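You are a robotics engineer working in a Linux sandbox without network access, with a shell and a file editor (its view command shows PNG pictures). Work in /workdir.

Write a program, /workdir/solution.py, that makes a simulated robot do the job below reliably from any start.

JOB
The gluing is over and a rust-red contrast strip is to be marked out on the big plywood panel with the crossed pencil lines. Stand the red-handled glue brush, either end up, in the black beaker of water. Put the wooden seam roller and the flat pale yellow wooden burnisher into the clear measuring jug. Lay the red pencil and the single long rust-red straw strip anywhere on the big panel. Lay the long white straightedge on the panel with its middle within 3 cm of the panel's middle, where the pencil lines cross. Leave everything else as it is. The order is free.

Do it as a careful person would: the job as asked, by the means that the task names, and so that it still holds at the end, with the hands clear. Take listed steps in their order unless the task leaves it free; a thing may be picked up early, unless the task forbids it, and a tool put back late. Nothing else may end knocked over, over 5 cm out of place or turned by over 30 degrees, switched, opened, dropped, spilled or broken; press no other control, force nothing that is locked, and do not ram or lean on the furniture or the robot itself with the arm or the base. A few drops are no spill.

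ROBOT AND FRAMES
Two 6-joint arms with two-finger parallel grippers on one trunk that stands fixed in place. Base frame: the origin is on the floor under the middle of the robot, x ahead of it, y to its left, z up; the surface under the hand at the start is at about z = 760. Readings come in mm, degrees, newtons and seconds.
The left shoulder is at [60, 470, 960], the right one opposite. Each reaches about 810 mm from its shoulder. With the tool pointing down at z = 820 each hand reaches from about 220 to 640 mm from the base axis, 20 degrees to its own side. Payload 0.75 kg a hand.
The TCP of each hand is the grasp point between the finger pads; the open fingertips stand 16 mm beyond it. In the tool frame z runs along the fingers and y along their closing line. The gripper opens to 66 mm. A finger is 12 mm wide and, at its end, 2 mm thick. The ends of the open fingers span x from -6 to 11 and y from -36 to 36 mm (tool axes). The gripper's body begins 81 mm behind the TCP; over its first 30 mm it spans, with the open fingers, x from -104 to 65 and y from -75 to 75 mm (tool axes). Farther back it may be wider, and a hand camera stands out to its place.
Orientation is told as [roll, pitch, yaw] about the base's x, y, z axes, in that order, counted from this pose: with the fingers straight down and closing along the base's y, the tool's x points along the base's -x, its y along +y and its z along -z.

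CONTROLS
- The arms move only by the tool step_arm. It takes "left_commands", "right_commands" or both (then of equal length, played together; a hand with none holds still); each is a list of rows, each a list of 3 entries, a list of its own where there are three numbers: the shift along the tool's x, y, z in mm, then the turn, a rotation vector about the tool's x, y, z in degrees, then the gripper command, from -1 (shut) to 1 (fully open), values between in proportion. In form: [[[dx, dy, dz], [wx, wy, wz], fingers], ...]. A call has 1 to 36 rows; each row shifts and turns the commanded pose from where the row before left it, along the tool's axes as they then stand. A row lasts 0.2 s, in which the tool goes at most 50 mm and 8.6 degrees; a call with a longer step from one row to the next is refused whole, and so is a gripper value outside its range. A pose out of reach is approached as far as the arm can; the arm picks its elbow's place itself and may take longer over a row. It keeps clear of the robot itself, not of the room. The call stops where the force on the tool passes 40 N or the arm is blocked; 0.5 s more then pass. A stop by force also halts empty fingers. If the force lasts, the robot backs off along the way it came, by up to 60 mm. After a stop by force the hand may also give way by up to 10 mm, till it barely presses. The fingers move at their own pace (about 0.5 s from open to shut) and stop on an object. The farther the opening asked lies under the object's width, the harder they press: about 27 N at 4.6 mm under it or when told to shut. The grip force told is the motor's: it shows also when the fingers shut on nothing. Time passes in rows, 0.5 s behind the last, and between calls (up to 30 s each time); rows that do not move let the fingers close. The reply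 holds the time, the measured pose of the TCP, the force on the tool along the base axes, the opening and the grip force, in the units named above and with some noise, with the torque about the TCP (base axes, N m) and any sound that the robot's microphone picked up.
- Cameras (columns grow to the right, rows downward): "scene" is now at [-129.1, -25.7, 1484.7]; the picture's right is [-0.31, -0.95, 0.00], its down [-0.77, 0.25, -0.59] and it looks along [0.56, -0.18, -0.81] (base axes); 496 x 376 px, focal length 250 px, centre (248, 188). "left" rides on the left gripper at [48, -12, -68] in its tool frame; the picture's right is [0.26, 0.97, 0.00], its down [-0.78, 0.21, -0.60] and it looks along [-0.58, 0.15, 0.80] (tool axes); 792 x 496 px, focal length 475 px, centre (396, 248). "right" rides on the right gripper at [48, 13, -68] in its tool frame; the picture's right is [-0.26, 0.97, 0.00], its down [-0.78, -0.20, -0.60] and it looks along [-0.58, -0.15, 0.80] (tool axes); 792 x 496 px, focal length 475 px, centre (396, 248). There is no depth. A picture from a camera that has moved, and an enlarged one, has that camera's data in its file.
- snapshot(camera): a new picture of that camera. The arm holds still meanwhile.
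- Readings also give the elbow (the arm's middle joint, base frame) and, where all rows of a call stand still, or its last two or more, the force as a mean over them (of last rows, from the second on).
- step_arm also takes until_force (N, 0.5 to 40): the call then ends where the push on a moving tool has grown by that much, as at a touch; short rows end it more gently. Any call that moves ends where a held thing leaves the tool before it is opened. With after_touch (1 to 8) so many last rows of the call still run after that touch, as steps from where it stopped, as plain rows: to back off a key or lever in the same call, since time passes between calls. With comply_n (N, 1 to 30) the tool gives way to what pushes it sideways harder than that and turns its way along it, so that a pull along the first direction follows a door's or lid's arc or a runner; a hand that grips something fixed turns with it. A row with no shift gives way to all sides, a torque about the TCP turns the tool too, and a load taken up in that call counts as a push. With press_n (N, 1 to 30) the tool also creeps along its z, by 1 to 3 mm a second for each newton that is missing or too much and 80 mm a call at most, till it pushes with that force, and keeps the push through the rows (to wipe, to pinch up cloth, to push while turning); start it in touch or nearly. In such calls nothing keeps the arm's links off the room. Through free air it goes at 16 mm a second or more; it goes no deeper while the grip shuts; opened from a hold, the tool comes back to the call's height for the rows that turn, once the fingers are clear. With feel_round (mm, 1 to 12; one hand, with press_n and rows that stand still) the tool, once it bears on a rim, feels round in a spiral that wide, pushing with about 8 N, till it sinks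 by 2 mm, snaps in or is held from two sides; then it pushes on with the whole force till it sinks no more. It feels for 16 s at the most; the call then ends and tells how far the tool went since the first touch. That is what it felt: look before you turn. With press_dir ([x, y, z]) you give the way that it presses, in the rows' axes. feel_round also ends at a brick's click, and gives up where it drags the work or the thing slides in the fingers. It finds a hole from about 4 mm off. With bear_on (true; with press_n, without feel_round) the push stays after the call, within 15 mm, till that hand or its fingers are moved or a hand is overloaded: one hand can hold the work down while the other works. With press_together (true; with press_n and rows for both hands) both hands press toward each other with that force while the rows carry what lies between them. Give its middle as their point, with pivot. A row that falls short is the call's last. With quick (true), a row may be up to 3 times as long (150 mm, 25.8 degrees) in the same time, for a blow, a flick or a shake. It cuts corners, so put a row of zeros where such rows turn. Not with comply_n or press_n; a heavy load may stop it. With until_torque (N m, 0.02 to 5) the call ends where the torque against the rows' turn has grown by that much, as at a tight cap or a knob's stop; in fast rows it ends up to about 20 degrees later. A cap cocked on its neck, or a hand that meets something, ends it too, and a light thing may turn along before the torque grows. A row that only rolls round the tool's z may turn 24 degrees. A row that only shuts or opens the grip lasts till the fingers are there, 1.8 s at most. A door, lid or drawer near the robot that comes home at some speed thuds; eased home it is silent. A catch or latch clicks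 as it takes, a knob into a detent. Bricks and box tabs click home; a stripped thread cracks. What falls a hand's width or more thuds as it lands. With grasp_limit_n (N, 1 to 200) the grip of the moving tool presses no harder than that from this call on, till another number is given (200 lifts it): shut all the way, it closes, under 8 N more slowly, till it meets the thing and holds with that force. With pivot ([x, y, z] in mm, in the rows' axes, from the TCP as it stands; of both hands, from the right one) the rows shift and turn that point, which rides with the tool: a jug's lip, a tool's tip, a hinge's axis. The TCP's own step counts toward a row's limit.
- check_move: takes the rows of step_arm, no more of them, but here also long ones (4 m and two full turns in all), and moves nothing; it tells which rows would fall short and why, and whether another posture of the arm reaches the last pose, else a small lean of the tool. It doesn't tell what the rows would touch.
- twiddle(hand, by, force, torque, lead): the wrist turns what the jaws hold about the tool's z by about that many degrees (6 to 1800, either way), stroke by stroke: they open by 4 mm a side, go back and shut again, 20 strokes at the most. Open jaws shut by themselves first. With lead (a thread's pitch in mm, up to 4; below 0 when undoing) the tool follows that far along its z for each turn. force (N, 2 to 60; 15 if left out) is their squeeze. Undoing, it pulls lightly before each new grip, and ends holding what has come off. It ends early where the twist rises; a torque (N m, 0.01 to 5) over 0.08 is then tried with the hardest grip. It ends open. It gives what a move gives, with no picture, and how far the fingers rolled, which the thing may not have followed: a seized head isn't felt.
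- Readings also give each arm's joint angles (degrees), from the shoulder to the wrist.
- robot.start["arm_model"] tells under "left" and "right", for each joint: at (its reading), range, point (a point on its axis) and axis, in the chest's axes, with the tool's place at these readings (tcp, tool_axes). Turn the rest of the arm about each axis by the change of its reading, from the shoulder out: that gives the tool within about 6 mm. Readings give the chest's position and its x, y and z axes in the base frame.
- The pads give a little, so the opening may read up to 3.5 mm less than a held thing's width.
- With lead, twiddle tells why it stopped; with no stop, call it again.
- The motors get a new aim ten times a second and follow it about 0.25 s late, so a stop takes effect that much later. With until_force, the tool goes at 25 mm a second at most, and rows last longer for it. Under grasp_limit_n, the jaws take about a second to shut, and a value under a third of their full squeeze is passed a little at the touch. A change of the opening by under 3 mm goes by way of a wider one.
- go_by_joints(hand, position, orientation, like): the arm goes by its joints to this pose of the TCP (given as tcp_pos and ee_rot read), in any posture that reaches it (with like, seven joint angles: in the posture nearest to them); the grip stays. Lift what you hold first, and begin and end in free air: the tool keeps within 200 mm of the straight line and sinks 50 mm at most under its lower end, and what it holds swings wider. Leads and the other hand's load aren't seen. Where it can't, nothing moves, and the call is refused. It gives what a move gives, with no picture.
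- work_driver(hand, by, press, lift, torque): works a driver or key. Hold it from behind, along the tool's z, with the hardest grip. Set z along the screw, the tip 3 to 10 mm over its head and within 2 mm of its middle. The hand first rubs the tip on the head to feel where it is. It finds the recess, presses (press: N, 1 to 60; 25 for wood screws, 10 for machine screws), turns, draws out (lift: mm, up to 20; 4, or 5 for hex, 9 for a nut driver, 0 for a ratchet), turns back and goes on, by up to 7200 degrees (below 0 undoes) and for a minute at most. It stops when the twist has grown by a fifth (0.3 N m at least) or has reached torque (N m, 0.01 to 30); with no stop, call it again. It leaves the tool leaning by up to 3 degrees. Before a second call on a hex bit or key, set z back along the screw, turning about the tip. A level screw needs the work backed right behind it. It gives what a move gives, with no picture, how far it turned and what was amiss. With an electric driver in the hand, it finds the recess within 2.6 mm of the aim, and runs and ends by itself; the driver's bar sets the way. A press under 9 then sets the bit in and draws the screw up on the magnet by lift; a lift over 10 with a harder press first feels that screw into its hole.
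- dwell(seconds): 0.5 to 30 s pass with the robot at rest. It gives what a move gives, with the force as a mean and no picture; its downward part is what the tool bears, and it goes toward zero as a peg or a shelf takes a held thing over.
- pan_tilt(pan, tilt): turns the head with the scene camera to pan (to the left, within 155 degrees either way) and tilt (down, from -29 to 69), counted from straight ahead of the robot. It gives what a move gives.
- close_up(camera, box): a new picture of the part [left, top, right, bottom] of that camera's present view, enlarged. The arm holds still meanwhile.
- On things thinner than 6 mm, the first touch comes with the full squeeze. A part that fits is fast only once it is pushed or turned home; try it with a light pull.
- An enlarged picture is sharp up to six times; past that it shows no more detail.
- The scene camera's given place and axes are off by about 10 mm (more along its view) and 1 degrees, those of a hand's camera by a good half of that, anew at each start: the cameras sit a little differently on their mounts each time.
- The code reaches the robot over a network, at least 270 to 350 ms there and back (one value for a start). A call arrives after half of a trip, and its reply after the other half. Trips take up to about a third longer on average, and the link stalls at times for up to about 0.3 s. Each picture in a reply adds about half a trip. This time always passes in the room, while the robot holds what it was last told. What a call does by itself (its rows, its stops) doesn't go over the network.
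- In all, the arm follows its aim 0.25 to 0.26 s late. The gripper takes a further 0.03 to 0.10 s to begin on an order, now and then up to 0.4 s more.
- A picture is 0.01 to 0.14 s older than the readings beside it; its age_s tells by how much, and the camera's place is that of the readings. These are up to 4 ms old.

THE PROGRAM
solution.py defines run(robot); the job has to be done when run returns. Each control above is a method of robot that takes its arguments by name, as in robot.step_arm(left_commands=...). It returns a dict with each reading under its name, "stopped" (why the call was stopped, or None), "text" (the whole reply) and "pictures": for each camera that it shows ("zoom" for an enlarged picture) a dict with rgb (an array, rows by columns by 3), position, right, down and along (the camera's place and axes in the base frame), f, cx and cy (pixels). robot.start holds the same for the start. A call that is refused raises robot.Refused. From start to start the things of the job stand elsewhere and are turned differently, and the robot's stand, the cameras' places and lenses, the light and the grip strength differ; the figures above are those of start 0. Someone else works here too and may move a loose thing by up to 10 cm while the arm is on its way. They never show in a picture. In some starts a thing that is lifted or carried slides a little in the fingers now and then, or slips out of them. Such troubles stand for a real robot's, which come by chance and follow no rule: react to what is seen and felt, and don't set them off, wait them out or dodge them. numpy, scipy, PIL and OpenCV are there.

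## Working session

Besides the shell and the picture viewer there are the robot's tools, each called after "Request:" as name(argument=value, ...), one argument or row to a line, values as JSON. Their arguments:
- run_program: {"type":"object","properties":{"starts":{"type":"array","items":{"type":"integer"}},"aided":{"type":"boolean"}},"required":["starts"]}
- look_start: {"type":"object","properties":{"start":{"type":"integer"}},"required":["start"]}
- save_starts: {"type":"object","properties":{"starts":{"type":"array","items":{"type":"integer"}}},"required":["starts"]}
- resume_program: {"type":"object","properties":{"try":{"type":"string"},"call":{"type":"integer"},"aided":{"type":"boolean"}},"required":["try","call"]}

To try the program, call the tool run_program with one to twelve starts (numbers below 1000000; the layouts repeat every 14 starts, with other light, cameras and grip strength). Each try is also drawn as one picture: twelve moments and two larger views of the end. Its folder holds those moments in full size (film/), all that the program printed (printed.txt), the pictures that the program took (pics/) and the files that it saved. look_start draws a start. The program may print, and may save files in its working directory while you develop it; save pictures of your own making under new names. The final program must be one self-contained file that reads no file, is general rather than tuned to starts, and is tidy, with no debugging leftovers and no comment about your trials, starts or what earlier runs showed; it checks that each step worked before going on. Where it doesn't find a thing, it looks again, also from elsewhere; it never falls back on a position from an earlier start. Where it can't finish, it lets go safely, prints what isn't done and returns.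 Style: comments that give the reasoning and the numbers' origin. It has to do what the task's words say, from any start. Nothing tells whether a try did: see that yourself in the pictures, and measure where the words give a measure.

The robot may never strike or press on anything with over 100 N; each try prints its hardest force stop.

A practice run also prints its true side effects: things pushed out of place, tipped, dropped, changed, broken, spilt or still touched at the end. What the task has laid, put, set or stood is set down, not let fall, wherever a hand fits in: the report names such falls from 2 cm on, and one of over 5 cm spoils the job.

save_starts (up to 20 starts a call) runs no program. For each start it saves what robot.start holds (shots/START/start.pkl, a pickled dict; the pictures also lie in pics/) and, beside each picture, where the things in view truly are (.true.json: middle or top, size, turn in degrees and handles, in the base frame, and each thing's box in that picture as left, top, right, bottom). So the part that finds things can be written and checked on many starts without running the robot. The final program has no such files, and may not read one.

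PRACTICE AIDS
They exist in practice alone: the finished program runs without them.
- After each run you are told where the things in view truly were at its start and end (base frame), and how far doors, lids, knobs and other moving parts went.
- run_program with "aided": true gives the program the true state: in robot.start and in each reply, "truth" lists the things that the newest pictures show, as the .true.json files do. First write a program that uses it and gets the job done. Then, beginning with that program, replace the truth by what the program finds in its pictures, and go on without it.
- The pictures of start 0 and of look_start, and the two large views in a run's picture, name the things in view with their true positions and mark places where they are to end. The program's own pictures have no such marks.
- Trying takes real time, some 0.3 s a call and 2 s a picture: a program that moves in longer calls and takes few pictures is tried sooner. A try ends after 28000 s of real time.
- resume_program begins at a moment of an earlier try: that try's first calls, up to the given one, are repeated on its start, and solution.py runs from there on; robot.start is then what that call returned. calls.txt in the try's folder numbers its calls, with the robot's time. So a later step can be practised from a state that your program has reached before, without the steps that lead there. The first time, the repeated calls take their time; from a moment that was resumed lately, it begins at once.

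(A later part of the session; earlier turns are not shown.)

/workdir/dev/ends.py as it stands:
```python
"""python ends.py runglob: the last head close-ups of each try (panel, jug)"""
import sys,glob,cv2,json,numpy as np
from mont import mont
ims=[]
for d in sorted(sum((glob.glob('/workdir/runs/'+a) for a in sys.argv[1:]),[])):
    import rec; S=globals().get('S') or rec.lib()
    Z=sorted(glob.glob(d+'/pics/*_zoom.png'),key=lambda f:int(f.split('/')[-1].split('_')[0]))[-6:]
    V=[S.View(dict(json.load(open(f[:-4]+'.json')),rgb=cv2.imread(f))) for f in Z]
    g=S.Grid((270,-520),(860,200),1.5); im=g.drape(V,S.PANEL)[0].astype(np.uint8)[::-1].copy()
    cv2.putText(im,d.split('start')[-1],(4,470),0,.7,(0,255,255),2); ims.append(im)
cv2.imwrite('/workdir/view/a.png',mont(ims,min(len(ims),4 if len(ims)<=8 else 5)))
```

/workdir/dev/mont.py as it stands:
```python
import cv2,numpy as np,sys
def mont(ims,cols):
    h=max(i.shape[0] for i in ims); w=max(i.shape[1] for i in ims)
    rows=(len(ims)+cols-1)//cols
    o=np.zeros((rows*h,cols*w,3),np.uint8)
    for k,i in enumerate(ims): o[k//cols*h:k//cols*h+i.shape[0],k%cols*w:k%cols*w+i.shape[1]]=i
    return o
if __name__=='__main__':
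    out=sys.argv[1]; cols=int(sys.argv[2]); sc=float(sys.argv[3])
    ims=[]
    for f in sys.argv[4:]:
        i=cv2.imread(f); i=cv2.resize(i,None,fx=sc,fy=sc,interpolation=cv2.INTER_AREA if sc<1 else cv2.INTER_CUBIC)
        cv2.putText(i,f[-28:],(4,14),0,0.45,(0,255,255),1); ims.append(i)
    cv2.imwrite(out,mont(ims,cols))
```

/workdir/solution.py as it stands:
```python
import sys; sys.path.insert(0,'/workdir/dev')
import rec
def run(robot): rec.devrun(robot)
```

Request:
run_program(
  starts=[234,219,215,220,239,203],
)

```text
start 234: the program ran to its end; ended at 608 s after 249 calls; force stops 0; side effects: none; picture: runs/028_start234/film.png
truly, at the start (base frame, mm): red glue brush middle [558.0, -322.0, 773.0], turned -10.0 degrees; black mixing beaker middle [400.0, -370.0, 803.0], turned 90.0 degrees; wooden seam roller middle [592.0, -193.0, 782.0], turned 90.0 degrees; measuring jug middle [405.0, 40.0, 832.0], turned -180.0 degrees; boxwood burnisher middle [502.0, -169.0, 774.0], turned 90.0 degrees; pencil middle [507.0, -493.0, 764.0], turned 149.0 degrees; pencilled plywood panel middle [599.0, -201.0, 765.0], turned 135.0 degrees; rust stock straw middle [500.0, -530.0, 761.0], its own corners [[640.0, -529.0, 762.0], [360.0, -522.0, 760.0], [360.0, -531.0, 760.0], [640.0, -538.0, 762.0]], 100% lying open; white straightedge middle [572.0, -70.0, 773.0], turned 90.0 degrees; press hand wheel middle [491.0, 535.0, 1016.0], turned to 0.0 degrees (shut 0.0, open 2088.0); press platen middle [485.0, 535.0, 858.0], slid to 0.0 (shut 0.0, open 58.0); mint nozzle cap middle [400.0, 250.0, 919.0], turned 90.0 degrees; trimmed straw wedge middle [454.0, -267.0, 769.0], its own corners [[528.0, -257.0, 769.0], [379.0, -272.0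, 769.0], [380.0, -280.0, 769.0], [528.0, -258.0, 769.0]], 100% lying open; white glue bottle middle [400.0, 250.0, 833.0], turned 90.0 degrees; seam roller wheel middle [526.0, -199.0, 784.0], turned to -2.4 degrees (shut 0.0, open 360.0); veneer slip middle [640.0, -410.0, 760.0], turned 145.0 degrees
truly, at the end (base frame, mm): red glue brush middle [402.0, -345.0, 843.0], turned -96.0 degrees; black mixing beaker middle [400.0, -370.0, 803.0], turned 90.0 degrees; wooden seam roller middle [429.0, 45.0, 834.0], turned 125.0 degrees; measuring jug middle [405.0, 40.0, 832.0], turned -180.0 degrees; boxwood burnisher middle [411.0, 74.0, 838.0], turned -45.0 degrees; pencil middle [547.0, -307.0, 773.0], turned 179.0 degrees; pencilled plywood panel middle [599.0, -201.0, 765.0], turned 135.0 degrees; rust stock straw middle [550.0, -247.0, 773.0], its own corners [[689.0, -251.0, 769.0], [411.0, -257.0, 769.0], [411.0, -256.0, 778.0], [688.0, -256.0, 777.0]], 100% lying open; white straightedge middle [595.0, -199.0, 773.0], turned 90.0 degrees; press hand wheel middle [491.0, 535.0, 1016.0], turned to 0.0 degrees (shut 0.0, open 2088.0); press platen middle [485.0, 535.0, 858.0], slid to 0.0 (shut 0.0, open 58.0); mint nozzle cap middle [400.0, 250.0, 919.0], turned 90.0 degrees; white glue bottle middle [400.0, 250.0, 833.0], turned 90.0 degrees; small hammer middle [504.0, -655.0, 771.0], turned 28.0 degrees; trimmed straw wedge middle [454.0, -267.0, 769.0], its own corners [[528.0, -257.0, 769.0], [379.0, -272.0, 769.0], [380.0, -280.0, 769.0], [528.0, -258.0, 769.0]], 100% lying open
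truly, parts that move: press hand wheel turns from 0 (shut) to 2088 (open) degrees: 0 at the start, 0 to 0 on the way, 0 at the end; press platen slides from 0 (shut) to 58 (open) mm: 0 at the start, 0 to 0 on the way, 0 at the end; seam roller wheel turns from 0 (shut) to 360 (open) degrees: -2.4 at the start, -126.3 to -2.4 on the way, -126.3 at the end
All six things are in their places.

start 219: the program ran to its end; ended at 650 s after 280 calls; force stops 0; side effects: none; picture: runs/028_start219/film.png
truly, at the start (base frame, mm): red glue brush middle [508.0, -243.0, 773.0], turned -2.0 degrees; black mixing beaker middle [350.0, -320.0, 803.0], turned 90.0 degrees; wooden seam roller middle [541.0, -144.0, 782.0], turned 90.0 degrees; measuring jug middle [355.0, 90.0, 832.0], turned -180.0 degrees; boxwood burnisher middle [381.0, -92.0, 769.0], turned -162.0 degrees; pencil middle [451.0, -481.0, 764.0], turned -1.0 degrees; pencilled plywood panel middle [549.0, -151.0, 765.0], turned 135.0 degrees; rust stock straw middle [450.0, -480.0, 760.0], its own corners [[590.0, -479.0, 762.0], [310.0, -472.0, 760.0], [310.0, -481.0, 760.0], [590.0, -488.0, 761.0]], 100% lying open; white straightedge middle [554.0, -12.0, 773.0], turned 90.0 degrees; mint nozzle cap middle [350.0, 300.0, 919.0], turned 90.0 degrees; masking tape roll middle [506.0, 90.0, 814.0], turned -70.0 degrees; trimmed straw wedge middle [404.0, -217.0, 769.0], its own corners [[478.0, -207.0, 769.0], [329.0, -222.0, 769.0], [330.0, -230.0, 769.0], [478.0, -208.0, 769.0]], 100% lying open; straw sliver middle [504.0, 89.0, 787.0], its own corners [[523.0, 56.0, 760.0], [482.0, 118.0, 817.0], [485.0, 121.0, 817.0], [527.0, 58.0, 760.0]], 100% lying open; masking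 tape roll middle [506.0, 89.0, 778.0], turned 160.0 degrees; white glue bottle middle [350.0, 300.0, 833.0], turned 90.0 degrees; seam roller wheel middle [475.0, -150.0, 784.0], turned to -2.9 degrees (shut 0.0, open 360.0)
truly, at the end (base frame, mm): red glue brush middle [351.0, -295.0, 843.0], turned -92.0 degrees; black mixing beaker middle [350.0, -320.0, 803.0], turned 90.0 degrees; wooden seam roller middle [373.0, 99.0, 833.0], turned 145.0 degrees; measuring jug middle [355.0, 90.0, 832.0], turned -180.0 degrees; boxwood burnisher middle [347.0, 121.0, 839.0], turned 98.0 degrees; pencil middle [540.0, -88.0, 773.0], turned -170.0 degrees; pencilled plywood panel middle [549.0, -151.0, 765.0], turned 135.0 degrees; rust stock straw middle [530.0, -202.0, 772.0], its own corners [[661.0, -156.0, 771.0], [395.0, -237.0, 769.0], [398.0, -246.0, 769.0], [664.0, -165.0, 769.0]], 100% lying open; white straightedge middle [550.0, -149.0, 773.0], turned 100.0 degrees; mint nozzle cap middle [350.0, 300.0, 919.0], turned 90.0 degrees; small hammer middle [454.0, -605.0, 771.0], turned 28.0 degrees; white glue bottle middle [350.0, 300.0, 833.0], turned 90.0 degrees; trimmed straw wedge middle [407.0, -218.0, 769.0], its own corners [[482.0, -209.0, 769.0], [332.0, -223.0, 769.0], [333.0, -231.0, 769.0], [482.0, -211.0, 769.0]], 100% lying open
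truly, parts that move: seam roller wheel turns from 0 (shut) to 360 (open) degrees: -2.9 at the start, -210.7 to 6.6 on the way, -210.7 at the end; press hand wheel turns from 0 (shut) to 2088 (open) degrees: 0 at the start, 0 to 0 on the way, 0 at the end
Looking again: the burnisher slipped out
Looking again: stopped in row 1 (right hand): the held thing left the tool; the commanded pose is now the measured one
All six things are in their places.

start 215: the program ran to its end; ended at 626 s after 275 calls; force stops 0; side effects: none; picture: runs/028_start215/film.png
truly, at the start (base frame, mm): red glue brush middle [482.0, -300.0, 773.0], turned -6.0 degrees; black mixing beaker middle [350.0, -370.0, 803.0], turned 90.0 degrees; wooden seam roller middle [541.0, -194.0, 782.0], turned 90.0 degrees; measuring jug middle [355.0, 40.0, 832.0], turned 180.0 degrees; boxwood burnisher middle [343.0, -157.0, 764.0], turned -148.0 degrees; pencil middle [504.0, -515.0, 764.0], turned -10.0 degrees; pencilled plywood panel middle [549.0, -201.0, 765.0], turned 135.0 degrees; rust stock straw middle [450.0, -530.0, 761.0], its own corners [[590.0, -529.0, 760.0], [310.0, -522.0, 760.0], [310.0, -531.0, 760.0], [590.0, -538.0, 760.0]], 100% lying open; white straightedge middle [467.0, -62.0, 771.0], turned 90.0 degrees; press hand wheel middle [441.0, 535.0, 1016.0], turned to 0.0 degrees (shut 0.0, open 2088.0); press platen middle [435.0, 535.0, 858.0], slid to 0.0 (shut 0.0, open 58.0); mint nozzle cap middle [350.0, 250.0, 919.0], turned 90.0 degrees; white glue bottle middle [350.0, 250.0, 833.0], turned 90.0 degrees; trimmed straw wedge middle [404.0, -267.0, 769.0], its own corners [[478.0, -257.0, 769.0], [329.0, -272.0, 769.0], [330.0,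 -281.0, 769.0], [478.0, -258.0, 769.0]], 100% lying open; seam roller wheel middle [475.0, -200.0, 784.0], turned to -2.3 degrees (shut 0.0, open 360.0)
truly, at the end (base frame, mm): red glue brush middle [343.0, -345.0, 843.0], turned -75.0 degrees; black mixing beaker middle [350.0, -370.0, 803.0], turned 90.0 degrees; wooden seam roller middle [361.0, 52.0, 834.0], turned 165.0 degrees; measuring jug middle [355.0, 40.0, 832.0], turned 180.0 degrees; boxwood burnisher middle [397.0, 61.0, 837.0], turned -91.0 degrees; pencil middle [503.0, -309.0, 773.0], turned 3.0 degrees; pencilled plywood panel middle [549.0, -201.0, 765.0], turned 135.0 degrees; rust stock straw middle [486.0, -255.0, 774.0], its own corners [[349.0, -263.0, 778.0], [622.0, -273.0, 778.0], [622.0, -270.0, 769.0], [348.0, -262.0, 769.0]], 90% lying open; white straightedge middle [550.0, -201.0, 773.0], turned 90.0 degrees; press hand wheel middle [441.0, 535.0, 1016.0], turned to 0.0 degrees (shut 0.0, open 2088.0); press platen middle [435.0, 535.0, 858.0], slid to 0.0 (shut 0.0, open 58.0); mint nozzle cap middle [350.0, 250.0, 919.0], turned 90.0 degrees; small hammer middle [454.0, -655.0, 771.0], turned 28.0 degrees; white glue bottle middle [350.0, 250.0, 833.0], turned 90.0 degrees; trimmed straw wedge middle [403.0, -267.0, 769.0], its own corners [[477.0, -257.0, 769.0], [328.0, -272.0, 769.0], [329.0, -281.0, 769.0], [477.0, -259.0, 769.0]], 100% lying open; masking tape roll middle [700.0, -510.0, 886.0], turned 70.0 degrees
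truly, parts that move: press hand wheel turns from 0 (shut) to 2088 (open) degrees: 0 at the start, 0 to 0 on the way, 0 at the end; press platen slides from 0 (shut) to 58 (open) mm: 0 at the start, 0 to 0 on the way, 0 at the end; seam roller wheel turns from 0 (shut) to 360 (open) degrees: -2.3 at the start, -152.6 to -1.6 on the way, -152.5 at the end
All six things are in their places.

start 220: the program ran to its end; ended at 768 s after 311 calls; force stops 0; side effects: none; picture: runs/028_start220/film.png
truly, at the start (base frame, mm): red glue brush middle [557.0, -322.0, 773.0], turned -10.0 degrees; black mixing beaker middle [400.0, -370.0, 803.0], turned 90.0 degrees; wooden seam roller middle [592.0, -193.0, 782.0], turned 90.0 degrees; measuring jug middle [405.0, 40.0, 832.0], turned 180.0 degrees; boxwood burnisher middle [502.0, -170.0, 774.0], turned 90.0 degrees; pencil middle [507.0, -493.0, 764.0], turned 149.0 degrees; pencilled plywood panel middle [599.0, -201.0, 765.0], turned 135.0 degrees; rust stock straw middle [500.0, -530.0, 761.0], its own corners [[640.0, -529.0, 762.0], [360.0, -522.0, 760.0], [360.0, -531.0, 760.0], [640.0, -538.0, 762.0]], 100% lying open; white straightedge middle [572.0, -70.0, 773.0], turned 90.0 degrees; press hand wheel middle [491.0, 535.0, 1016.0], turned to 0.0 degrees (shut 0.0, open 2088.0); press platen middle [485.0, 535.0, 858.0], slid to 0.0 (shut 0.0, open 58.0); mint nozzle cap middle [400.0, 250.0, 919.0], turned 90.0 degrees; white glue bottle middle [400.0, 250.0, 833.0], turned 90.0 degrees; trimmed straw wedge middle [454.0, -267.0, 769.0], its own corners [[528.0, -257.0, 769.0], [379.0, -272.0, 769.0], [380.0, -281.0, 769.0], [528.0, -258.0, 769.0]], 100% lying open; seam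 roller wheel middle [526.0, -199.0, 784.0], turned to -2.4 degrees (shut 0.0, open 360.0); veneer slip middle [640.0, -410.0, 760.0], turned 145.0 degrees
truly, at the end (base frame, mm): red glue brush middle [399.0, -345.0, 843.0], turned -87.0 degrees; black mixing beaker middle [400.0, -370.0, 803.0], turned 90.0 degrees; wooden seam roller middle [424.0, 49.0, 834.0], turned 159.0 degrees; measuring jug middle [405.0, 40.0, 832.0], turned 180.0 degrees; boxwood burnisher middle [408.0, 74.0, 837.0], turned 48.0 degrees; pencil middle [545.0, -308.0, 773.0], turned 176.0 degrees; pencilled plywood panel middle [599.0, -201.0, 765.0], turned 135.0 degrees; rust stock straw middle [547.0, -251.0, 772.0], its own corners [[685.0, -256.0, 775.0], [411.0, -225.0, 769.0], [409.0, -233.0, 769.0], [685.0, -263.0, 769.0]], 100% lying open; white straightedge middle [598.0, -200.0, 773.0], turned 90.0 degrees; press hand wheel middle [491.0, 535.0, 1016.0], turned to 0.0 degrees (shut 0.0, open 2088.0); press platen middle [485.0, 535.0, 858.0], slid to 0.0 (shut 0.0, open 58.0); mint nozzle cap middle [400.0, 250.0, 919.0], turned 90.0 degrees; white glue bottle middle [400.0, 250.0, 833.0], turned 90.0 degrees; small hammer middle [504.0, -655.0, 771.0], turned 28.0 degrees; trimmed straw wedge middle [454.0, -267.0, 769.0], its own corners [[528.0, -258.0, 769.0], [379.0, -272.0, 769.0], [380.0, -280.0, 769.0], [528.0, -259.0, 769.0]], 100% lying open
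truly, parts that move: press hand wheel turns from 0 (shut) to 2088 (open) degrees: 0 at the start, 0 to 0 on the way, 0 at the end; press platen slides from 0 (shut) to 58 (open) mm: 0 at the start, 0 to 0 on the way, 0 at the end; seam roller wheel turns from 0 (shut) to 360 (open) degrees: -2.4 at the start, -88 to -1.8 on the way, -88 at the end
Looking again: the burnisher is not where it was seen
Looking again: the straightedge is not where it was seen
All six things are in their places.

start 239: the program ran to its end; ended at 733 s after 290 calls; force stops 0; side effects: none; picture: runs/028_start239/film.png
truly, at the start (base frame, mm): red glue brush middle [563.0, -331.0, 773.0], turned 96.0 degrees; black mixing beaker middle [400.0, -370.0, 803.0], turned 90.0 degrees; wooden seam roller middle [591.0, -194.0, 782.0], turned 90.0 degrees; measuring jug middle [405.0, 40.0, 832.0], turned 180.0 degrees; boxwood burnisher middle [610.0, -133.0, 773.0], turned 167.0 degrees; pencil middle [497.0, -516.0, 764.0], turned -17.0 degrees; pencilled plywood panel middle [599.0, -201.0, 765.0], turned 135.0 degrees; rust stock straw middle [500.0, -530.0, 761.0], its own corners [[640.0, -529.0, 762.0], [360.0, -521.0, 760.0], [360.0, -530.0, 760.0], [640.0, -538.0, 762.0]], 100% lying open; white straightedge middle [572.0, -70.0, 773.0], turned 90.0 degrees; press hand wheel middle [491.0, 535.0, 1016.0], turned to 0.0 degrees (shut 0.0, open 2088.0); press platen middle [485.0, 535.0, 858.0], slid to 0.0 (shut 0.0, open 58.0); mint nozzle cap middle [400.0, 250.0, 919.0], turned 90.0 degrees; white glue bottle middle [400.0, 250.0, 833.0], turned 90.0 degrees; trimmed straw wedge middle [454.0, -267.0, 769.0], its own corners [[528.0, -257.0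, 769.0], [379.0, -272.0, 769.0], [380.0, -281.0, 769.0], [528.0, -258.0, 769.0]], 100% lying open; seam roller wheel middle [525.0, -200.0, 784.0], turned to -2.9 degrees (shut 0.0, open 360.0)
truly, at the end (base frame, mm): red glue brush middle [405.0, -345.0, 842.0], turned -102.0 degrees; black mixing beaker middle [400.0, -370.0, 803.0], turned 90.0 degrees; wooden seam roller middle [424.0, 51.0, 833.0], turned 121.0 degrees; measuring jug middle [405.0, 40.0, 832.0], turned 180.0 degrees; boxwood burnisher middle [414.0, 81.0, 839.0], turned 80.0 degrees; pencil middle [549.0, -307.0, 773.0], turned 1.0 degrees; pencilled plywood panel middle [599.0, -201.0, 765.0], turned 135.0 degrees; rust stock straw middle [558.0, -248.0, 774.0], its own corners [[697.0, -245.0, 769.0], [419.0, -244.0, 769.0], [419.0, -253.0, 771.0], [697.0, -254.0, 769.0]], 100% lying open; white straightedge middle [604.0, -197.0, 773.0], turned 92.0 degrees; press hand wheel middle [491.0, 535.0, 1016.0], turned to 0.0 degrees (shut 0.0, open 2088.0); press platen middle [485.0, 535.0, 858.0], slid to 0.0 (shut 0.0, open 58.0); mint nozzle cap middle [400.0, 250.0, 919.0], turned 90.0 degrees; white glue bottle middle [400.0, 250.0, 833.0], turned 90.0 degrees; small hammer middle [504.0, -655.0, 771.0], turned 28.0 degrees; trimmed straw wedge middle [453.0, -267.0, 769.0], its own corners [[528.0, -257.0, 769.0], [379.0, -272.0, 769.0], [380.0, -281.0, 769.0], [528.0, -259.0, 769.0]], 100% lying open
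truly, parts that move: press hand wheel turns from 0 (shut) to 2088 (open) degrees: 0 at the start, 0 to 0 on the way, 0 at the end; press platen slides from 0 (shut) to 58 (open) mm: 0 at the start, 0 to 0 on the way, 0 at the end; seam roller wheel turns from 0 (shut) to 360 (open) degrees: -2.9 at the start, -158.9 to 0.7 on the way, -158.9 at the end
Looking again: the burnisher is not where it was seen
Looking again: the rust straw is not where it was seen
All six things are in their places.

start 203: the program ran to its end; ended at 612 s after 260 calls; force stops 0; side effects: none; picture: runs/028_start203/film.png
truly, at the start (base frame, mm): red glue brush middle [496.0, -388.0, 764.0], turned 162.0 degrees; black mixing beaker middle [350.0, -320.0, 803.0], turned 90.0 degrees; wooden seam roller middle [541.0, -144.0, 782.0], turned 90.0 degrees; measuring jug middle [355.0, 90.0, 832.0], turned 180.0 degrees; boxwood burnisher middle [342.0, -83.0, 769.0], turned 125.0 degrees; pencil middle [400.0, -482.0, 764.0], turned -9.0 degrees; pencilled plywood panel middle [549.0, -151.0, 765.0], turned 135.0 degrees; rust stock straw middle [450.0, -480.0, 760.0], its own corners [[590.0, -478.0, 760.0], [310.0, -474.0, 760.0], [310.0, -483.0, 760.0], [590.0, -487.0, 760.0]], 100% lying open; white straightedge middle [532.0, -11.0, 773.0], turned 90.0 degrees; press hand wheel middle [441.0, 585.0, 1016.0], turned to 0.0 degrees (shut 0.0, open 2088.0); mint nozzle cap middle [350.0, 300.0, 919.0], turned 90.0 degrees; press platen middle [435.0, 585.0, 858.0], slid to 0.0 (shut 0.0, open 58.0); white glue bottle middle [350.0, 300.0, 833.0], turned 90.0 degrees; trimmed straw wedge middle [404.0, -217.0, 769.0], its own corners [[478.0, -207.0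, 769.0], [329.0, -222.0, 769.0], [330.0, -231.0, 769.0], [478.0, -208.0, 769.0]], 100% lying open; seam roller wheel middle [475.0, -150.0, 784.0], turned to -2.9 degrees (shut 0.0, open 360.0); white glue dish middle [570.0, 250.0, 774.0], turned 90.0 degrees
truly, at the end (base frame, mm): black mixing beaker middle [350.0, -320.0, 803.0], turned 90.0 degrees; wooden seam roller middle [368.0, 100.0, 832.0], turned 159.0 degrees; measuring jug middle [355.0, 90.0, 832.0], turned 180.0 degrees; boxwood burnisher middle [357.0, 120.0, 836.0], turned -122.0 degrees; pencil middle [518.0, -106.0, 773.0], turned 11.0 degrees; pencilled plywood panel middle [549.0, -151.0, 765.0], turned 135.0 degrees; rust stock straw middle [521.0, -219.0, 772.0], its own corners [[659.0, -200.0, 770.0], [382.0, -229.0, 769.0], [383.0, -237.0, 769.0], [660.0, -209.0, 769.0]], 100% lying open; white straightedge middle [544.0, -154.0, 773.0], turned 98.0 degrees; press hand wheel middle [441.0, 585.0, 1016.0], turned to 0.0 degrees (shut 0.0, open 2088.0); mint nozzle cap middle [350.0, 300.0, 919.0], turned 90.0 degrees; press platen middle [435.0, 585.0, 858.0], slid to 0.0 (shut 0.0, open 58.0); small hammer middle [454.0, -605.0, 771.0], turned 28.0 degrees; white glue bottle middle [350.0, 300.0, 833.0], turned 90.0 degrees; masking tape roll middle [700.0, -460.0, 886.0], turned 70.0 degrees; long teal straw middle [725.0, -482.0, 889.0], its own corners [[664.0, -470.0, 761.0], [799.0, -509.0, 1008.0], [802.0, -501.0, 1008.0], [667.0, -462.0, 760.0]], 91% lying open; masking tape roll middle [701.0, -458.0, 850.0], turned -30.0 degrees
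truly, parts that move: press hand wheel turns from 0 (shut) to 2088 (open) degrees: 0 at the start, 0 to 0 on the way, 0 at the end; press platen slides from 0 (shut) to 58 (open) mm: 0 at the start, 0 to 0 on the way, 0 at the end; seam roller wheel turns from 0 (shut) to 360 (open) degrees: -2.9 at the start, -138.7 to 1.3 on the way, -138.7 at the end
All six things are in their places.
```

```bash
cd /workdir; for s in 220 239 219; do echo == $s; grep -n "SETBACK\|seen\|things\|unsure\|standing" runs/028_start$s/notes.txt | cut -d: -f2-; done; python dev/ends.py '028_*'
```

```text
== 220
45 things [[pencil 0.89] [brush 0.89] [straight 0.87] [straw 0.84] [roller 0.73] [burnishe 0.68]]
49 seen roller 0.80 1.8 -0.29 -0.04
72 things [[pencil 0.89] [brush 0.89] [straight 0.87] [straw 0.84] [burnishe 0.77] [roller 0.61]]
76 seen roller 0.54 -3.9 -0.63 0.11
101 standing roller 0.97 [7.8 3.5 831]
107 things [[pencil 0.89] [brush 0.89] [straight 0.87] [straw 0.85] [burnishe 0.76]]
111 seen burnishe 0.68 1.5 -0.54 -0.33
134 things [[pencil 0.89] [brush 0.89] [straight 0.87] [burnishe 0.85] [straw 0.84]]
138 seen burnishe 0.80 -80 3.8 -0.16
138 SETBACK the burnisher is not where it was seen
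146 things [[burnishe 0.90] [pencil 0.89] [brush 0.89] [straight 0.87] [straw 0.84]]
150 seen burnishe 0.89 2.7 -0.69 -0.22
162 SETBACK the burnisher slid in the fingers
183 standing burnishe 0.54 [-14.3 33 837]
189 things [[pencil 0.89] [brush 0.89] [straight 0.87] [straw 0.84]]
193 seen brush 0.87 -1.7 0.26 -0.01
217 standing brush 0.54 [-1.7 28 846]
223 things [[pencil 0.89] [straight 0.87] [straw 0.84]]
227 seen straight 0.88 12.1 0.03 0.11
227 SETBACK the straightedge is not where it was seen
235 things [[pencil 0.89] [straight 0.87] [straw 0.84]]
239 seen straight 0.87 12.1 0.00 0.01
258 things [[pencil 0.89] [straight 0.87] [straw 0.84]]
262 seen pencil 0.84 1.0 0.20 0.25
281 things [[straight 0.87] [straw 0.84] [pencil 0.81]]
285 seen straw 0.90 0.35 -0.19 -0.20
310 things [[straight 0.87] [pencil 0.81]]
== 239
45 things [[straight 0.87] [pencil 0.83] [straw 0.79] [brush 0.74] [roller 0.69] [burnishe 0.66]]
49 seen roller 0.78 2.6 0.88 -1.4
72 things [[straight 0.87] [pencil 0.83] [straw 0.79] [brush 0.73] [roller 0.69] [burnishe 0.67]]
76 seen roller 0.58 -1.6 0.76 1.4
89 SETBACK the seam roller slid in the fingers
112 standing roller 0.87 [5.5 4.3 830]
118 things [[straight 0.86] [pencil 0.83] [straw 0.79] [brush 0.73] [burnishe 0.68]]
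122 seen burnishe 0.00 0.30 -2.6 1.0
122 SETBACK the burnisher is not where it was seen
130 things [[straight 0.86] [pencil 0.83] [straw 0.80] [burnishe 0.74] [brush 0.74]]
134 seen burnishe 0.92 1.7 0.20 0.24
158 unsure burnishe 0.33
162 standing burnishe 0.59 [-6.7 40 844]
168 things [[straight 0.87] [pencil 0.83] [straw 0.79] [brush 0.74]]
172 seen brush 0.98 -0.25 2.2 -0.69
197 standing brush 0.65 [5.3 26 845]
203 things [[straight 0.87] [pencil 0.83] [straw 0.79]]
207 seen straight 0.81 3.2 -0.05 -0.02
226 things [[straight 0.86] [pencil 0.83] [straw 0.79]]
230 seen pencil 0.93 -4.4 0.19 0.64
249 things [[straight 0.87] [pencil 0.79] [straw 0.76]]
253 seen straw 0.00 0.00 0.00 0.00
253 SETBACK the rust straw is not where it was seen
261 things [[straw 0.88] [straight 0.87] [pencil 0.79]]
265 seen straw 0.00 0.00 0.00 0.00
289 things [[straight 0.87] [pencil 0.79] [straw 0.68]]
== 219
46 things [[burnishe 0.89] [brush 0.84] [straight 0.82] [pencil 0.81] [roller 0.76] [straw 0.66]]
50 seen roller 0.84 0.91 0.23 0.26
73 things [[burnishe 0.89] [brush 0.84] [straight 0.82] [pencil 0.81] [straw 0.66] [roller 0.65]]
77 seen roller 0.51 -4.1 0.72 -0.07
90 SETBACK the seam roller slid in the fingers
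113 standing roller 1.2 [6.2 4.0 830]
119 things [[burnishe 0.90] [brush 0.84] [straight 0.82] [pencil 0.81] [straw 0.66]]
123 seen burnishe 0.93 5.5 -0.02 0.19
128 SETBACK the burnisher slipped out
129 SETBACK stopped in row 1 (right hand): the held thing left the tool; the commanded pose is now the measured one
137 things [[burnishe 0.92] [brush 0.84] [straight 0.82] [pencil 0.81] [straw 0.66]]
141 seen burnishe 0.94 2.1 0.49 0.16
165 standing burnishe 0.58 [-24 31 838]
171 things [[brush 0.84] [straight 0.83] [pencil 0.81] [straw 0.66]]
175 seen brush 0.83 -3.1 0.15 -0.02
199 standing brush 0.72 [1.2 27 845]
205 things [[straight 0.82] [pencil 0.81] [straw 0.66]]
209 seen straight 0.82 2.9 0.25 -0.01
228 things [[straight 0.86] [pencil 0.81] [straw 0.66]]
232 seen pencil 0.84 -1.9 0.46 -0.27
251 things [[straw 0.90] [straight 0.86] [pencil 0.85]]
255 seen straw 0.84 0.56 0.57 -0.16
279 things [[straight 0.86] [pencil 0.85] [straw 0.61]]
```

View /workdir/view/a.png

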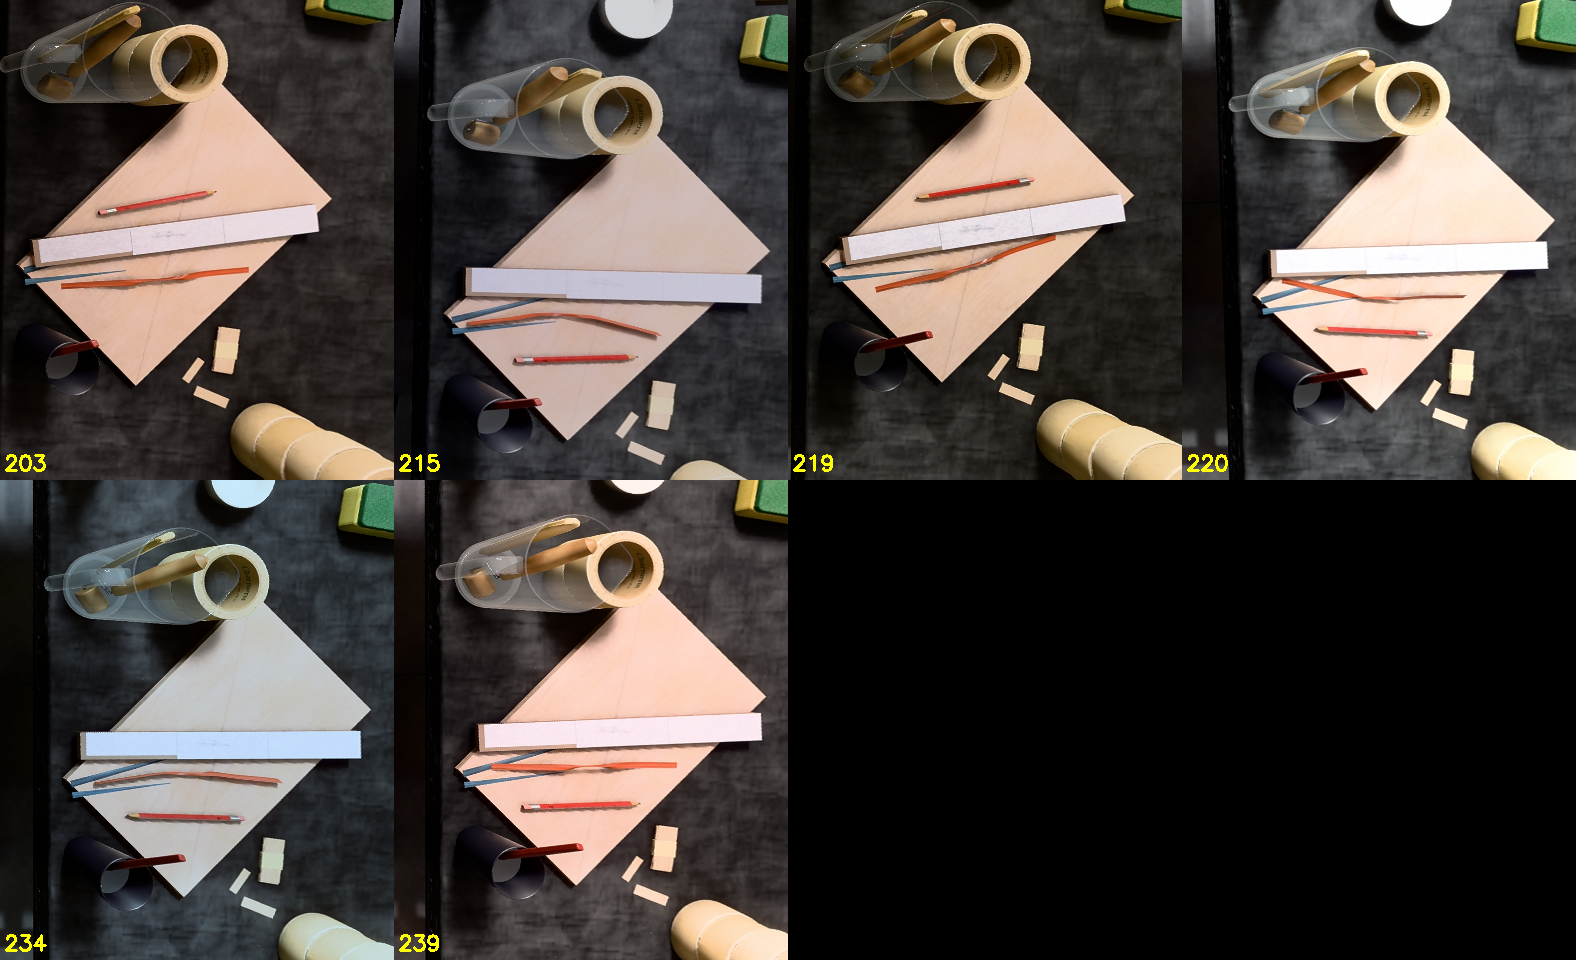

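```bash
cd /workdir; for f in runs/0{19,20,22,27,28}_start*/notes.txt; do grep -n -B4 "slipped out\|left the tool" $f | grep -v "^--" | cut -d: -f2- | sed 's/^[0-9]*-//' | cut -c1-60 | tr '\n' '|' | sed "s#^#$(dirname $f | cut -d/ -f2) #"; grep -q "slipped out\|left the tool" $f && echo; done; cat dev/build.py; cat src/b_arm.py
```

```text
019_start76 71 miss 14 [-1.1 -0.97 -1.7]|72 miss 6 [0.21 -1.2 -1.4]|73 miss 0 [-0.61 -0.01 -0.10]|74 grip 21 22|75 stop stopped in row 6 (right hand): the held thing left t|78 hover [0.34 0.84 -1.2]|79 vessel jug [0.01 0.07] 0.57|79 SETBACK the seam roller slipped out|194 miss 14 [-0.95 -1.1 -1.7]|195 miss 6 [-1.3 -1.3 -2.9]|196 miss 0 [0.41 0.08 0.64]|197 grip 40 40|200 stop stopped in row 3 (right hand): the held thing left |200 SETBACK stopped in row 3 (right hand): the held thing le|201 SETBACK the straightedge slipped out|
019_start77 71 miss 14 [-1.3 2.0 -0.19]|72 miss 6 [-1.5 0.52 -1.3]|73 miss 0 [1.1 -0.51 -0.47]|74 grip 21 22|75 SETBACK the seam roller slipped out|76 stop stopped in row 1 (right hand): the held thing left t|76 SETBACK stopped in row 1 (right hand): the held thing lef|217 miss 14 [-1.3 -0.20 0.17]|218 miss 6 [0.19 0.50 0.14]|219 miss 0 [1.1 0.74 1.9]|220 grip 40 40|221 stop stopped in row 6 (right hand): the held thing left |224 hover [0.25 0.47 -0.12]|224 SETBACK the straightedge slipped out|
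020_start79 141 miss 14 [-1.6 -0.28 -0.67]|142 miss 6 [-1.9 0.64 -1.8]|143 miss 0 [-0.20 -0.00 0.76]|144 grip 11.0 10.4|145 SETBACK the glue brush slipped out|146 stop stopped in row 1 (right hand): the held thing left |146 SETBACK stopped in row 1 (right hand): the held thing le|
020_start82 154 miss 0 [-0.09 0.12 -0.29]|155 grip 10.1 9.8|158 held [0.73 0.06 0.40 -2.0] [0.41 0.37]|158 slid 5.3 10.1|159 stop stopped in row 8 (right hand): the held thing left |159 SETBACK stopped in row 8 (right hand): the held thing le|160 SETBACK the glue brush slipped out|
022_start84 141 miss 14 [-2.4 -1.2 -1.5]|142 miss 6 [-1.4 -0.80 -3.1]|143 miss 0 [-1.8 -0.89 -0.19]|144 grip 13.6 12.4|145 stop stopped in row 6 (right hand): the held thing left |149 hover [1.5 -1.9 -1.5]|150 vessel beaker [-0.04 0.24] 0.39|150 SETBACK the glue brush slipped out|
022_start96 253 miss 14 [0.95 0.63 0.63]|254 miss 6 [-0.34 0.31 -0.41]|255 miss 0 [0.07 -1.2 0.31]|256 grip 6.2 7.6|258 stop stopped in row 10 (right hand): the held thing left|258 SETBACK stopped in row 10 (right hand): the held thing l|259 SETBACK the pencil slipped out|
027_start207 113 miss 14 [-1.3 -0.73 -2.0]|114 miss 6 [-2.7 -1.6 -2.4]|115 miss 0 [1.4 1.1 1.7]|116 grip 23 24|117 SETBACK the burnisher slipped out|118 stop stopped in row 1 (right hand): the held thing left |118 SETBACK stopped in row 1 (right hand): the held thing le|158 miss 14 [-1.6 -0.54 -1.5]|159 miss 6 [-1.2 -0.88 -0.99]|160 miss 0 [-0.78 -0.31 0.17]|161 grip 21 22|162 SETBACK the burnisher slipped out|163 stop stopped in row 1 (right hand): the held thing left |163 SETBACK stopped in row 1 (right hand): the held thing le|253 miss 14 [-1.5 0.56 0.33]|254 miss 6 [-0.12 0.15 -0.47]|255 miss 0 [0.70 0.84 2.2]|256 grip 40 40|258 stop stopped in row 7 (right hand): the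 held thing left |258 SETBACK stopped in row 7 (right hand): the held thing le|259 SETBACK the straightedge slipped out|
027_start235 53 grip 22 22|56 held [-1.4 0.40 -0.20 6.2] [-0.05 -0.11]|56 slid 8.7 11.9|56 replan 13.6 [-0.00 0.00 0.98 0.00 24 -27 -0.98]|57 stop stopped in row 1 (right hand): the held thing left t|57 SETBACK stopped in row 1 (right hand): the held thing lef|58 SETBACK the seam roller slipped out|
028_start219 124 miss 14 [0.38 0.40 0.99]|125 miss 6 [-1.8 -1.0 -1.3]|126 miss 0 [-0.50 -0.63 -0.24]|127 grip 25 25|128 SETBACK the burnisher slipped out|129 stop stopped in row 1 (right hand): the held thing left |129 SETBACK stopped in row 1 (right hand): the held thing le|
"""writes the self-contained program: the sources without the development notes"""
import re,sys,rec
s=rec.source().replace('def note(*a):\n    pass\n\n\n','')
s=re.sub(r'(?m)^ *note\(.*\)\n','',s)
s=s.replace('    plan = build(x)[0]\n    plan.x = x\n    return plan\n','    return build(x)[0]\n')
s=s.replace('except Setback as setback:\n                if not self.held','except Setback:\n                if not self.held')
assert not re.search(r'\bnote\(|plan\.x\b',s), re.findall(r'.*(?:\bnote\(|plan\.x\b).*',s)
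compile(s,'solution.py','exec'); open(sys.argv[1] if len(sys.argv)>1 else '/workdir/solution.py','w').write(s)

# ---------------------------------------------------------------- the right arm

# Links, from robot.start["arm_model"]: upper arm 300 long with a 60 offset, forearm 300, hand 200.
SHOULDER = np.array([60.0, -470.0, 960.0])
UPPER_ARM = np.array([60.0, 0.0, 300.0])
FOREARM, HAND = 300.0, 200.0
WRIST_TO_TOOL = np.array([[0.0, 0, 1], [0, 1, 0], [-1, 0, 0]])
# The joints' ranges less a margin; the elbow and the wrist are also kept from straightening,
# where the joints would have to race to follow a Cartesian row.
LOWEST = np.array([-60, -60, 27, -150, 14, -166.0])
HIGHEST = np.array([120, 64, 165, 150, 120, 166.0])
# Friction makes each joint rest behind its command by about LAG, and its weight makes it sag.
# At the shoulder both grow with the reach, by the second row for each 300 mm. From the readings.
LAG = np.array([[0.15, 0.55, 0.35, 0.22, 0.22, 0.2], [0, 0.5, 0, 0, 0, 0]])
SAG = np.array([[0.0, 0.1, 0.5, 0.0, 0.0, 0.0], [0, 1.1, 0, 0, 0, 0]])
# With the elbow bent less than this, friction alone can read as 40 N along the arm.
STRETCHED = 55.0
FULL_OPENING = 66.0
TIP = 16.0                     # the fingertips stand this far beyond the TCP
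PARKED = (np.array([300.0, -530, 1080]), pointing(0))     # clear of the scene camera's view
# The hand as boxes (lowest and highest corner, tool axes), measured in the pictures and within
# the given bounds: the fingers' rail, the hand camera, the second camera's housing, the wrist.
HAND_BOXES = np.array([[(-32, -75, -115), (32, 75, -81)], [(25, 0, -110), (70, 30, -66)],
                       [(-104, -25, -160), (-30, 25, -97)], [(-33, -33, -235), (33, 33, -115)]], float)
HAND_CORNERS = np.array([low + (high - low) * (i, j, k / 2) for low, high in HAND_BOXES for i, j, k in np.ndindex(2, 2, 3)])


def finger_corners(opening, slack):
    """The two fingers as wedges, as far up as the hand camera sees them."""
    return [np.array([(2.5 + x * (half + slack), side * (opening / 2 + y), z)
                      for z, half, thick in ((TIP + slack, 6, 3), (-40, 24, 34))
                      for x in (-1, 1) for y in (-slack, thick + slack)]) for side in (-1, 1)]


def fingertips(opening):
    """Corners of the fingers' ends, which are 12 wide and stand 2.5 off the tool's axis."""
    return np.stack([xyz(x, side * (opening / 2 + 1.5), TIP) for x in (-3.5, 8.5) for side in (-1, 1)], -2)


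def forward(q):
    """TCP, tool axes, elbow and wrist for six joint angles."""
    q = np.moveaxis(q, -1, 0)
    upper = rot('z', q[0]) @ rot('y', q[1])
    elbow = SHOULDER + upper @ UPPER_ARM
    fore = upper @ rot('y', q[2] - 90)
    wrist = elbow + FOREARM * fore[..., 0]
    hand = fore @ rot('x', q[3]) @ rot('y', q[4]) @ rot('x', q[5])
    return wrist + HAND * hand[..., 0], hand @ WRIST_TO_TOOL, elbow, wrist


def inverse(p, R):
    """Joint angles with the elbow up and the wrist bent down."""
    w = p - HAND * R[..., 2] - SHOULDER
    upper = length(UPPER_ARM)
    d = np.clip(length(w), 50, upper + FOREARM - 0.01)
    offset = np.degrees(np.arctan2(UPPER_ARM[0], UPPER_ARM[2]))
    at_shoulder = np.degrees(np.arccos((upper ** 2 + d * d - FOREARM ** 2) / (2 * upper * d)))
    at_elbow = np.degrees(np.arccos((upper ** 2 + FOREARM ** 2 - d * d) / (2 * upper * FOREARM)))
    q = [bearing(w), np.degrees(np.arccos(w[..., 2] / length(w))) - at_shoulder - offset, 180 - at_elbow + offset]
    M = back(rot('z', q[0]) @ rot('y', q[1] + q[2] - 90)) @ R @ WRIST_TO_TOOL.T
    wrist = [np.arctan2(M[..., 1, 0], -M[..., 2, 0]), np.arccos(M[..., 0, 0].clip(-1, 1)),
             np.arctan2(M[..., 0, 1], M[..., 0, 2])]
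    q[2] = q[2] - 0.2 * np.maximum(length(w) - d, 0)      # the farther out of reach, the farther past its limit
    return np.stack(q + list(np.degrees(wrist)), -1)


def leeway(q):
    """Degrees to the nearest joint limit; below 0 if one is passed."""
    return np.minimum(q - LOWEST, HIGHEST - q).min(-1)


def told_pose(reply, hand):
    R = Rotation.from_euler('xyz', reply[hand + '_ee_rot'], degrees=True).as_matrix() @ TOOL_DOWN
    return np.array(reply[hand + '_tcp_pos'], float), R


def rows_between(start, end, fingers, mm=45.0, deg=8.0):
    """step_arm rows along the straight line from one pose to another."""
    (p, R), (p_end, R_end) = start, end
    w = turn_of(R.T @ R_end)
    n = int(max(1, np.ceil(length(p_end - p) / mm), np.ceil(length(w) / deg)))
    return [[((R @ turn(w * i / n)).T @ (p_end - p) / n).tolist(), (w / n).tolist(), fingers]
            for i in range(n)]


class Arm:
    """The right arm: where it truly is, and moves that make up for its friction."""

    # The error model: six joint offsets, shift and turn of the hand camera on its mount, shift
    # and turn of the arm's base in the map. These are the sizes expected of them.
    SPREAD = np.r_[[3.0] * 6, [6.0] * 3, [0.7] * 3, [15.0] * 3, [0.4, 0.4, 1.0]]

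    def __init__(self, robot):
        self.robot = robot
        self.errors = np.zeros(18)
        self.gains = 1.0               # the hand camera's white balance
        self.fingers = 1.0
        self.caution = 0.0             # extra distance to keep from the robot's own body
        self.read(robot.start)
        p, R = told_pose(robot.start, 'right')
        camera = View(robot.start['pictures']['right'])
        self.mount = (R.T @ (camera.place - p), R.T @ camera.axes)
        self.resume()

    def read(self, reply):
        self.q = inverse(*told_pose(reply, 'right'))
        self.opening = reply['right_opening']
        self.push = reply.get('right_mean force', reply['right_ft_force'])[2]      # upward, friction included
        self.posture = list(reply['right_joint angles'])

    def resume(self):
        """At the start and after a stop the command is only known to stand near the arm."""
        self.command, self.command_known = self.q.copy(), False
        self.sense = np.zeros(6)       # which way each joint last moved
        self.trim = np.zeros(6)        # what LAG and SAG miss in the present posture

    def true_pose(self, q, errors=None):
        e = self.errors if errors is None else errors
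        p, R = forward(q + e[:6])[:2]
        base = turn(e[15:])
        return SHOULDER + e[12:15] + (p - SHOULDER) @ base.T, base @ R

    def joints(self, p, R):
        """The readings at which the tool truly has this pose."""
        base = turn(self.errors[15:])
        return inverse(SHOULDER + (p - SHOULDER - self.errors[12:15]) @ base, base.T @ R) - self.errors[:6]

    @property
    def pose(self):
        return self.true_pose(self.q)

    def camera_pose(self, q, errors=None):
        e = self.errors if errors is None else errors
        p, R = self.true_pose(q, e)
        return p + R @ (self.mount[0] + e[6:9]), R @ turn(e[9:12]) @ self.mount[1]

    def view(self, shot, masked=True):
        """A shot of the hand camera, placed by the error model, with the fingers masked out."""
        picture, q, opening = shot
        view = View(picture, *self.camera_pose(q), self.gains)
        slack = 2 if self.errors.any() else 9       # the mount's error, until it is known
        for corners in finger_corners(opening, slack) if masked else ():
            view.hide(spread_out(*self.true_pose(q), corners))
        return view

    def hide_from(self, view):
        """Masks the hand and the forearm out of a view of the scene camera."""
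        for corners in list(HAND_CORNERS.reshape(4, -1, 3)) + finger_corners(self.opening, 1):
            view.hide(spread_out(*self.pose, corners))
        joints = np.array(forward(self.q + self.errors[:6])[2:]) + self.errors[12:15]
        view.hide(joints[:, None] + 45 * np.r_[np.eye(3), -np.eye(3)])
        return view

    def shoot(self):
        """A hand picture, with the joint angles that go with the camera place told in it."""
        picture = self.robot.snapshot(camera='right')['pictures']['right']
        told = View(picture)
        R = told.axes @ self.mount[1].T
        return picture, inverse(told.place - R @ self.mount[0], R), self.opening

    def play(self, rows, **options):
        for first in range(0, len(rows), 36):
            reply = self.robot.step_arm(right_commands=rows[first:first + 36], **options)
            self.read(reply)
            if reply['stopped']:
                self.resume()
                raise Stop(reply['stopped'].split('(the readings')[0])
            if 'right hand out of reach' in reply['text']:
                self.resume()
                self.caution += 10
                raise Setback('the arm could not get there')

    def rows_through(self, path):
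        """Rows through these joint angles, each command led by the joint's lag."""
        rows, last = [], self.q
        for q in path:
            # A joint takes up its lag the other way over 0.3 degrees, so that noise does not.
            self.sense = np.clip(self.sense + (q - last) / 0.3, -1, 1)
            tcp, _, elbow, wrist = forward(q)
            reach = [1, (0.45 * elbow + 0.35 * wrist + 0.2 * tcp - SHOULDER)[:2] @ unit(q[0]) / 300]
            command = q + (reach @ LAG) * self.sense - reach @ SAG + self.trim
            rows += rows_between(forward(self.command)[:2], forward(command)[:2], self.fingers)
            self.command, last = command, q
        return rows + [[[0, 0, 0], [0, 0, 0], self.fingers]] * 2

    def follow(self, path):
        """Along these joint angles, and on again after a stop that friction explains."""
        for again in (True, True, True, False):
            try:
                return self.play(self.rows_through(path))
            except Stop as stop:
                note('stop', stop, self.q)
                if not (again and 'force' in str(stop) and self.q[2] < STRETCHED + 5):
                    raise
                path = path[np.argmin(length(np.array(path) - self.q)):]

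    def swing_path(self, start, end, mm=32.0):
        """Joint-linear steps short enough for one row each."""
        (p, R), (p_end, R_end) = forward(start)[:2], forward(end)[:2]
        n = int(max(1, np.ceil(np.abs(end - start).max() / 6.5), np.ceil(length(p_end - p) / mm),
                    np.ceil(length(turn_of(R.T @ R_end)) / 7)))
        return [start + (end - start) * i / n for i in range(1, n + 1)]

    def line_path(self, start, end, mm):
        (p, R), (p_end, R_end) = start, end
        w = turn_of(R.T @ R_end)
        n = int(max(1, np.ceil(length(p_end - p) / mm), np.ceil(length(w) / 4)))
        return [self.joints(p + (p_end - p) * i / n, R @ turn(w * i / n)) for i in range(1, n + 1)]

    def swing(self, *stations):
        """Briskly through free air, by way of these joint angles."""
        if not self.command_known:
            # Rows only add to the command, whereas this call sets it outright.
            p, R = forward(self.q)[:2]
            angles = Rotation.from_matrix(R @ TOOL_DOWN).as_euler('xyz', degrees=True)
            self.command, self.command_known = self.q.copy(), True
            with suppress(self.robot.Refused):
                self.read(self.robot.go_by_joints(hand='right', position=p.tolist(), orientation=angles.tolist(),
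                                                  like=self.posture))
        self.trim = np.zeros(6)
        stations = (self.q,) + stations
        self.follow([q for a, b in zip(stations, stations[1:]) for q in self.swing_path(a, b)])

    def slide(self, p, R, mm=12.0, free=True):
        """Slowly along a straight line; returns by how much the TCP misses its aim.

        Where nothing is touched (`free`), the miss is friction, and the next move makes up for it.
        """
        path = self.line_path(self.pose, (p, R), mm)
        self.follow(path)
        if free:
            self.trim = (self.trim + path[-1] - self.q).clip(-1.2, 1.2)
        return self.pose[0] - p

    def dwell(self):
        self.read(self.robot.dwell(seconds=0.5))

    def grip(self, opening, **options):
        self.fingers = float(np.clip(2 * opening / FULL_OPENING - 1, -1, 1))
        self.play([[[0, 0, 0], [0, 0, 0], self.fingers]] * 2, **options)


def withdraw_left_hand(robot):
    """The left hand has no part in the job; if it hangs over the work it goes back to its side."""
    p, R = told_pose(robot.start, 'left')
    if p[1] < 350:
        # Near its own base and high, where nothing on the bench reaches.
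        rows = rows_between((p, R), (np.array([200.0, 300, 1130]), R), 1.0, mm=25)
        robot.step_arm(left_commands=rows)
```

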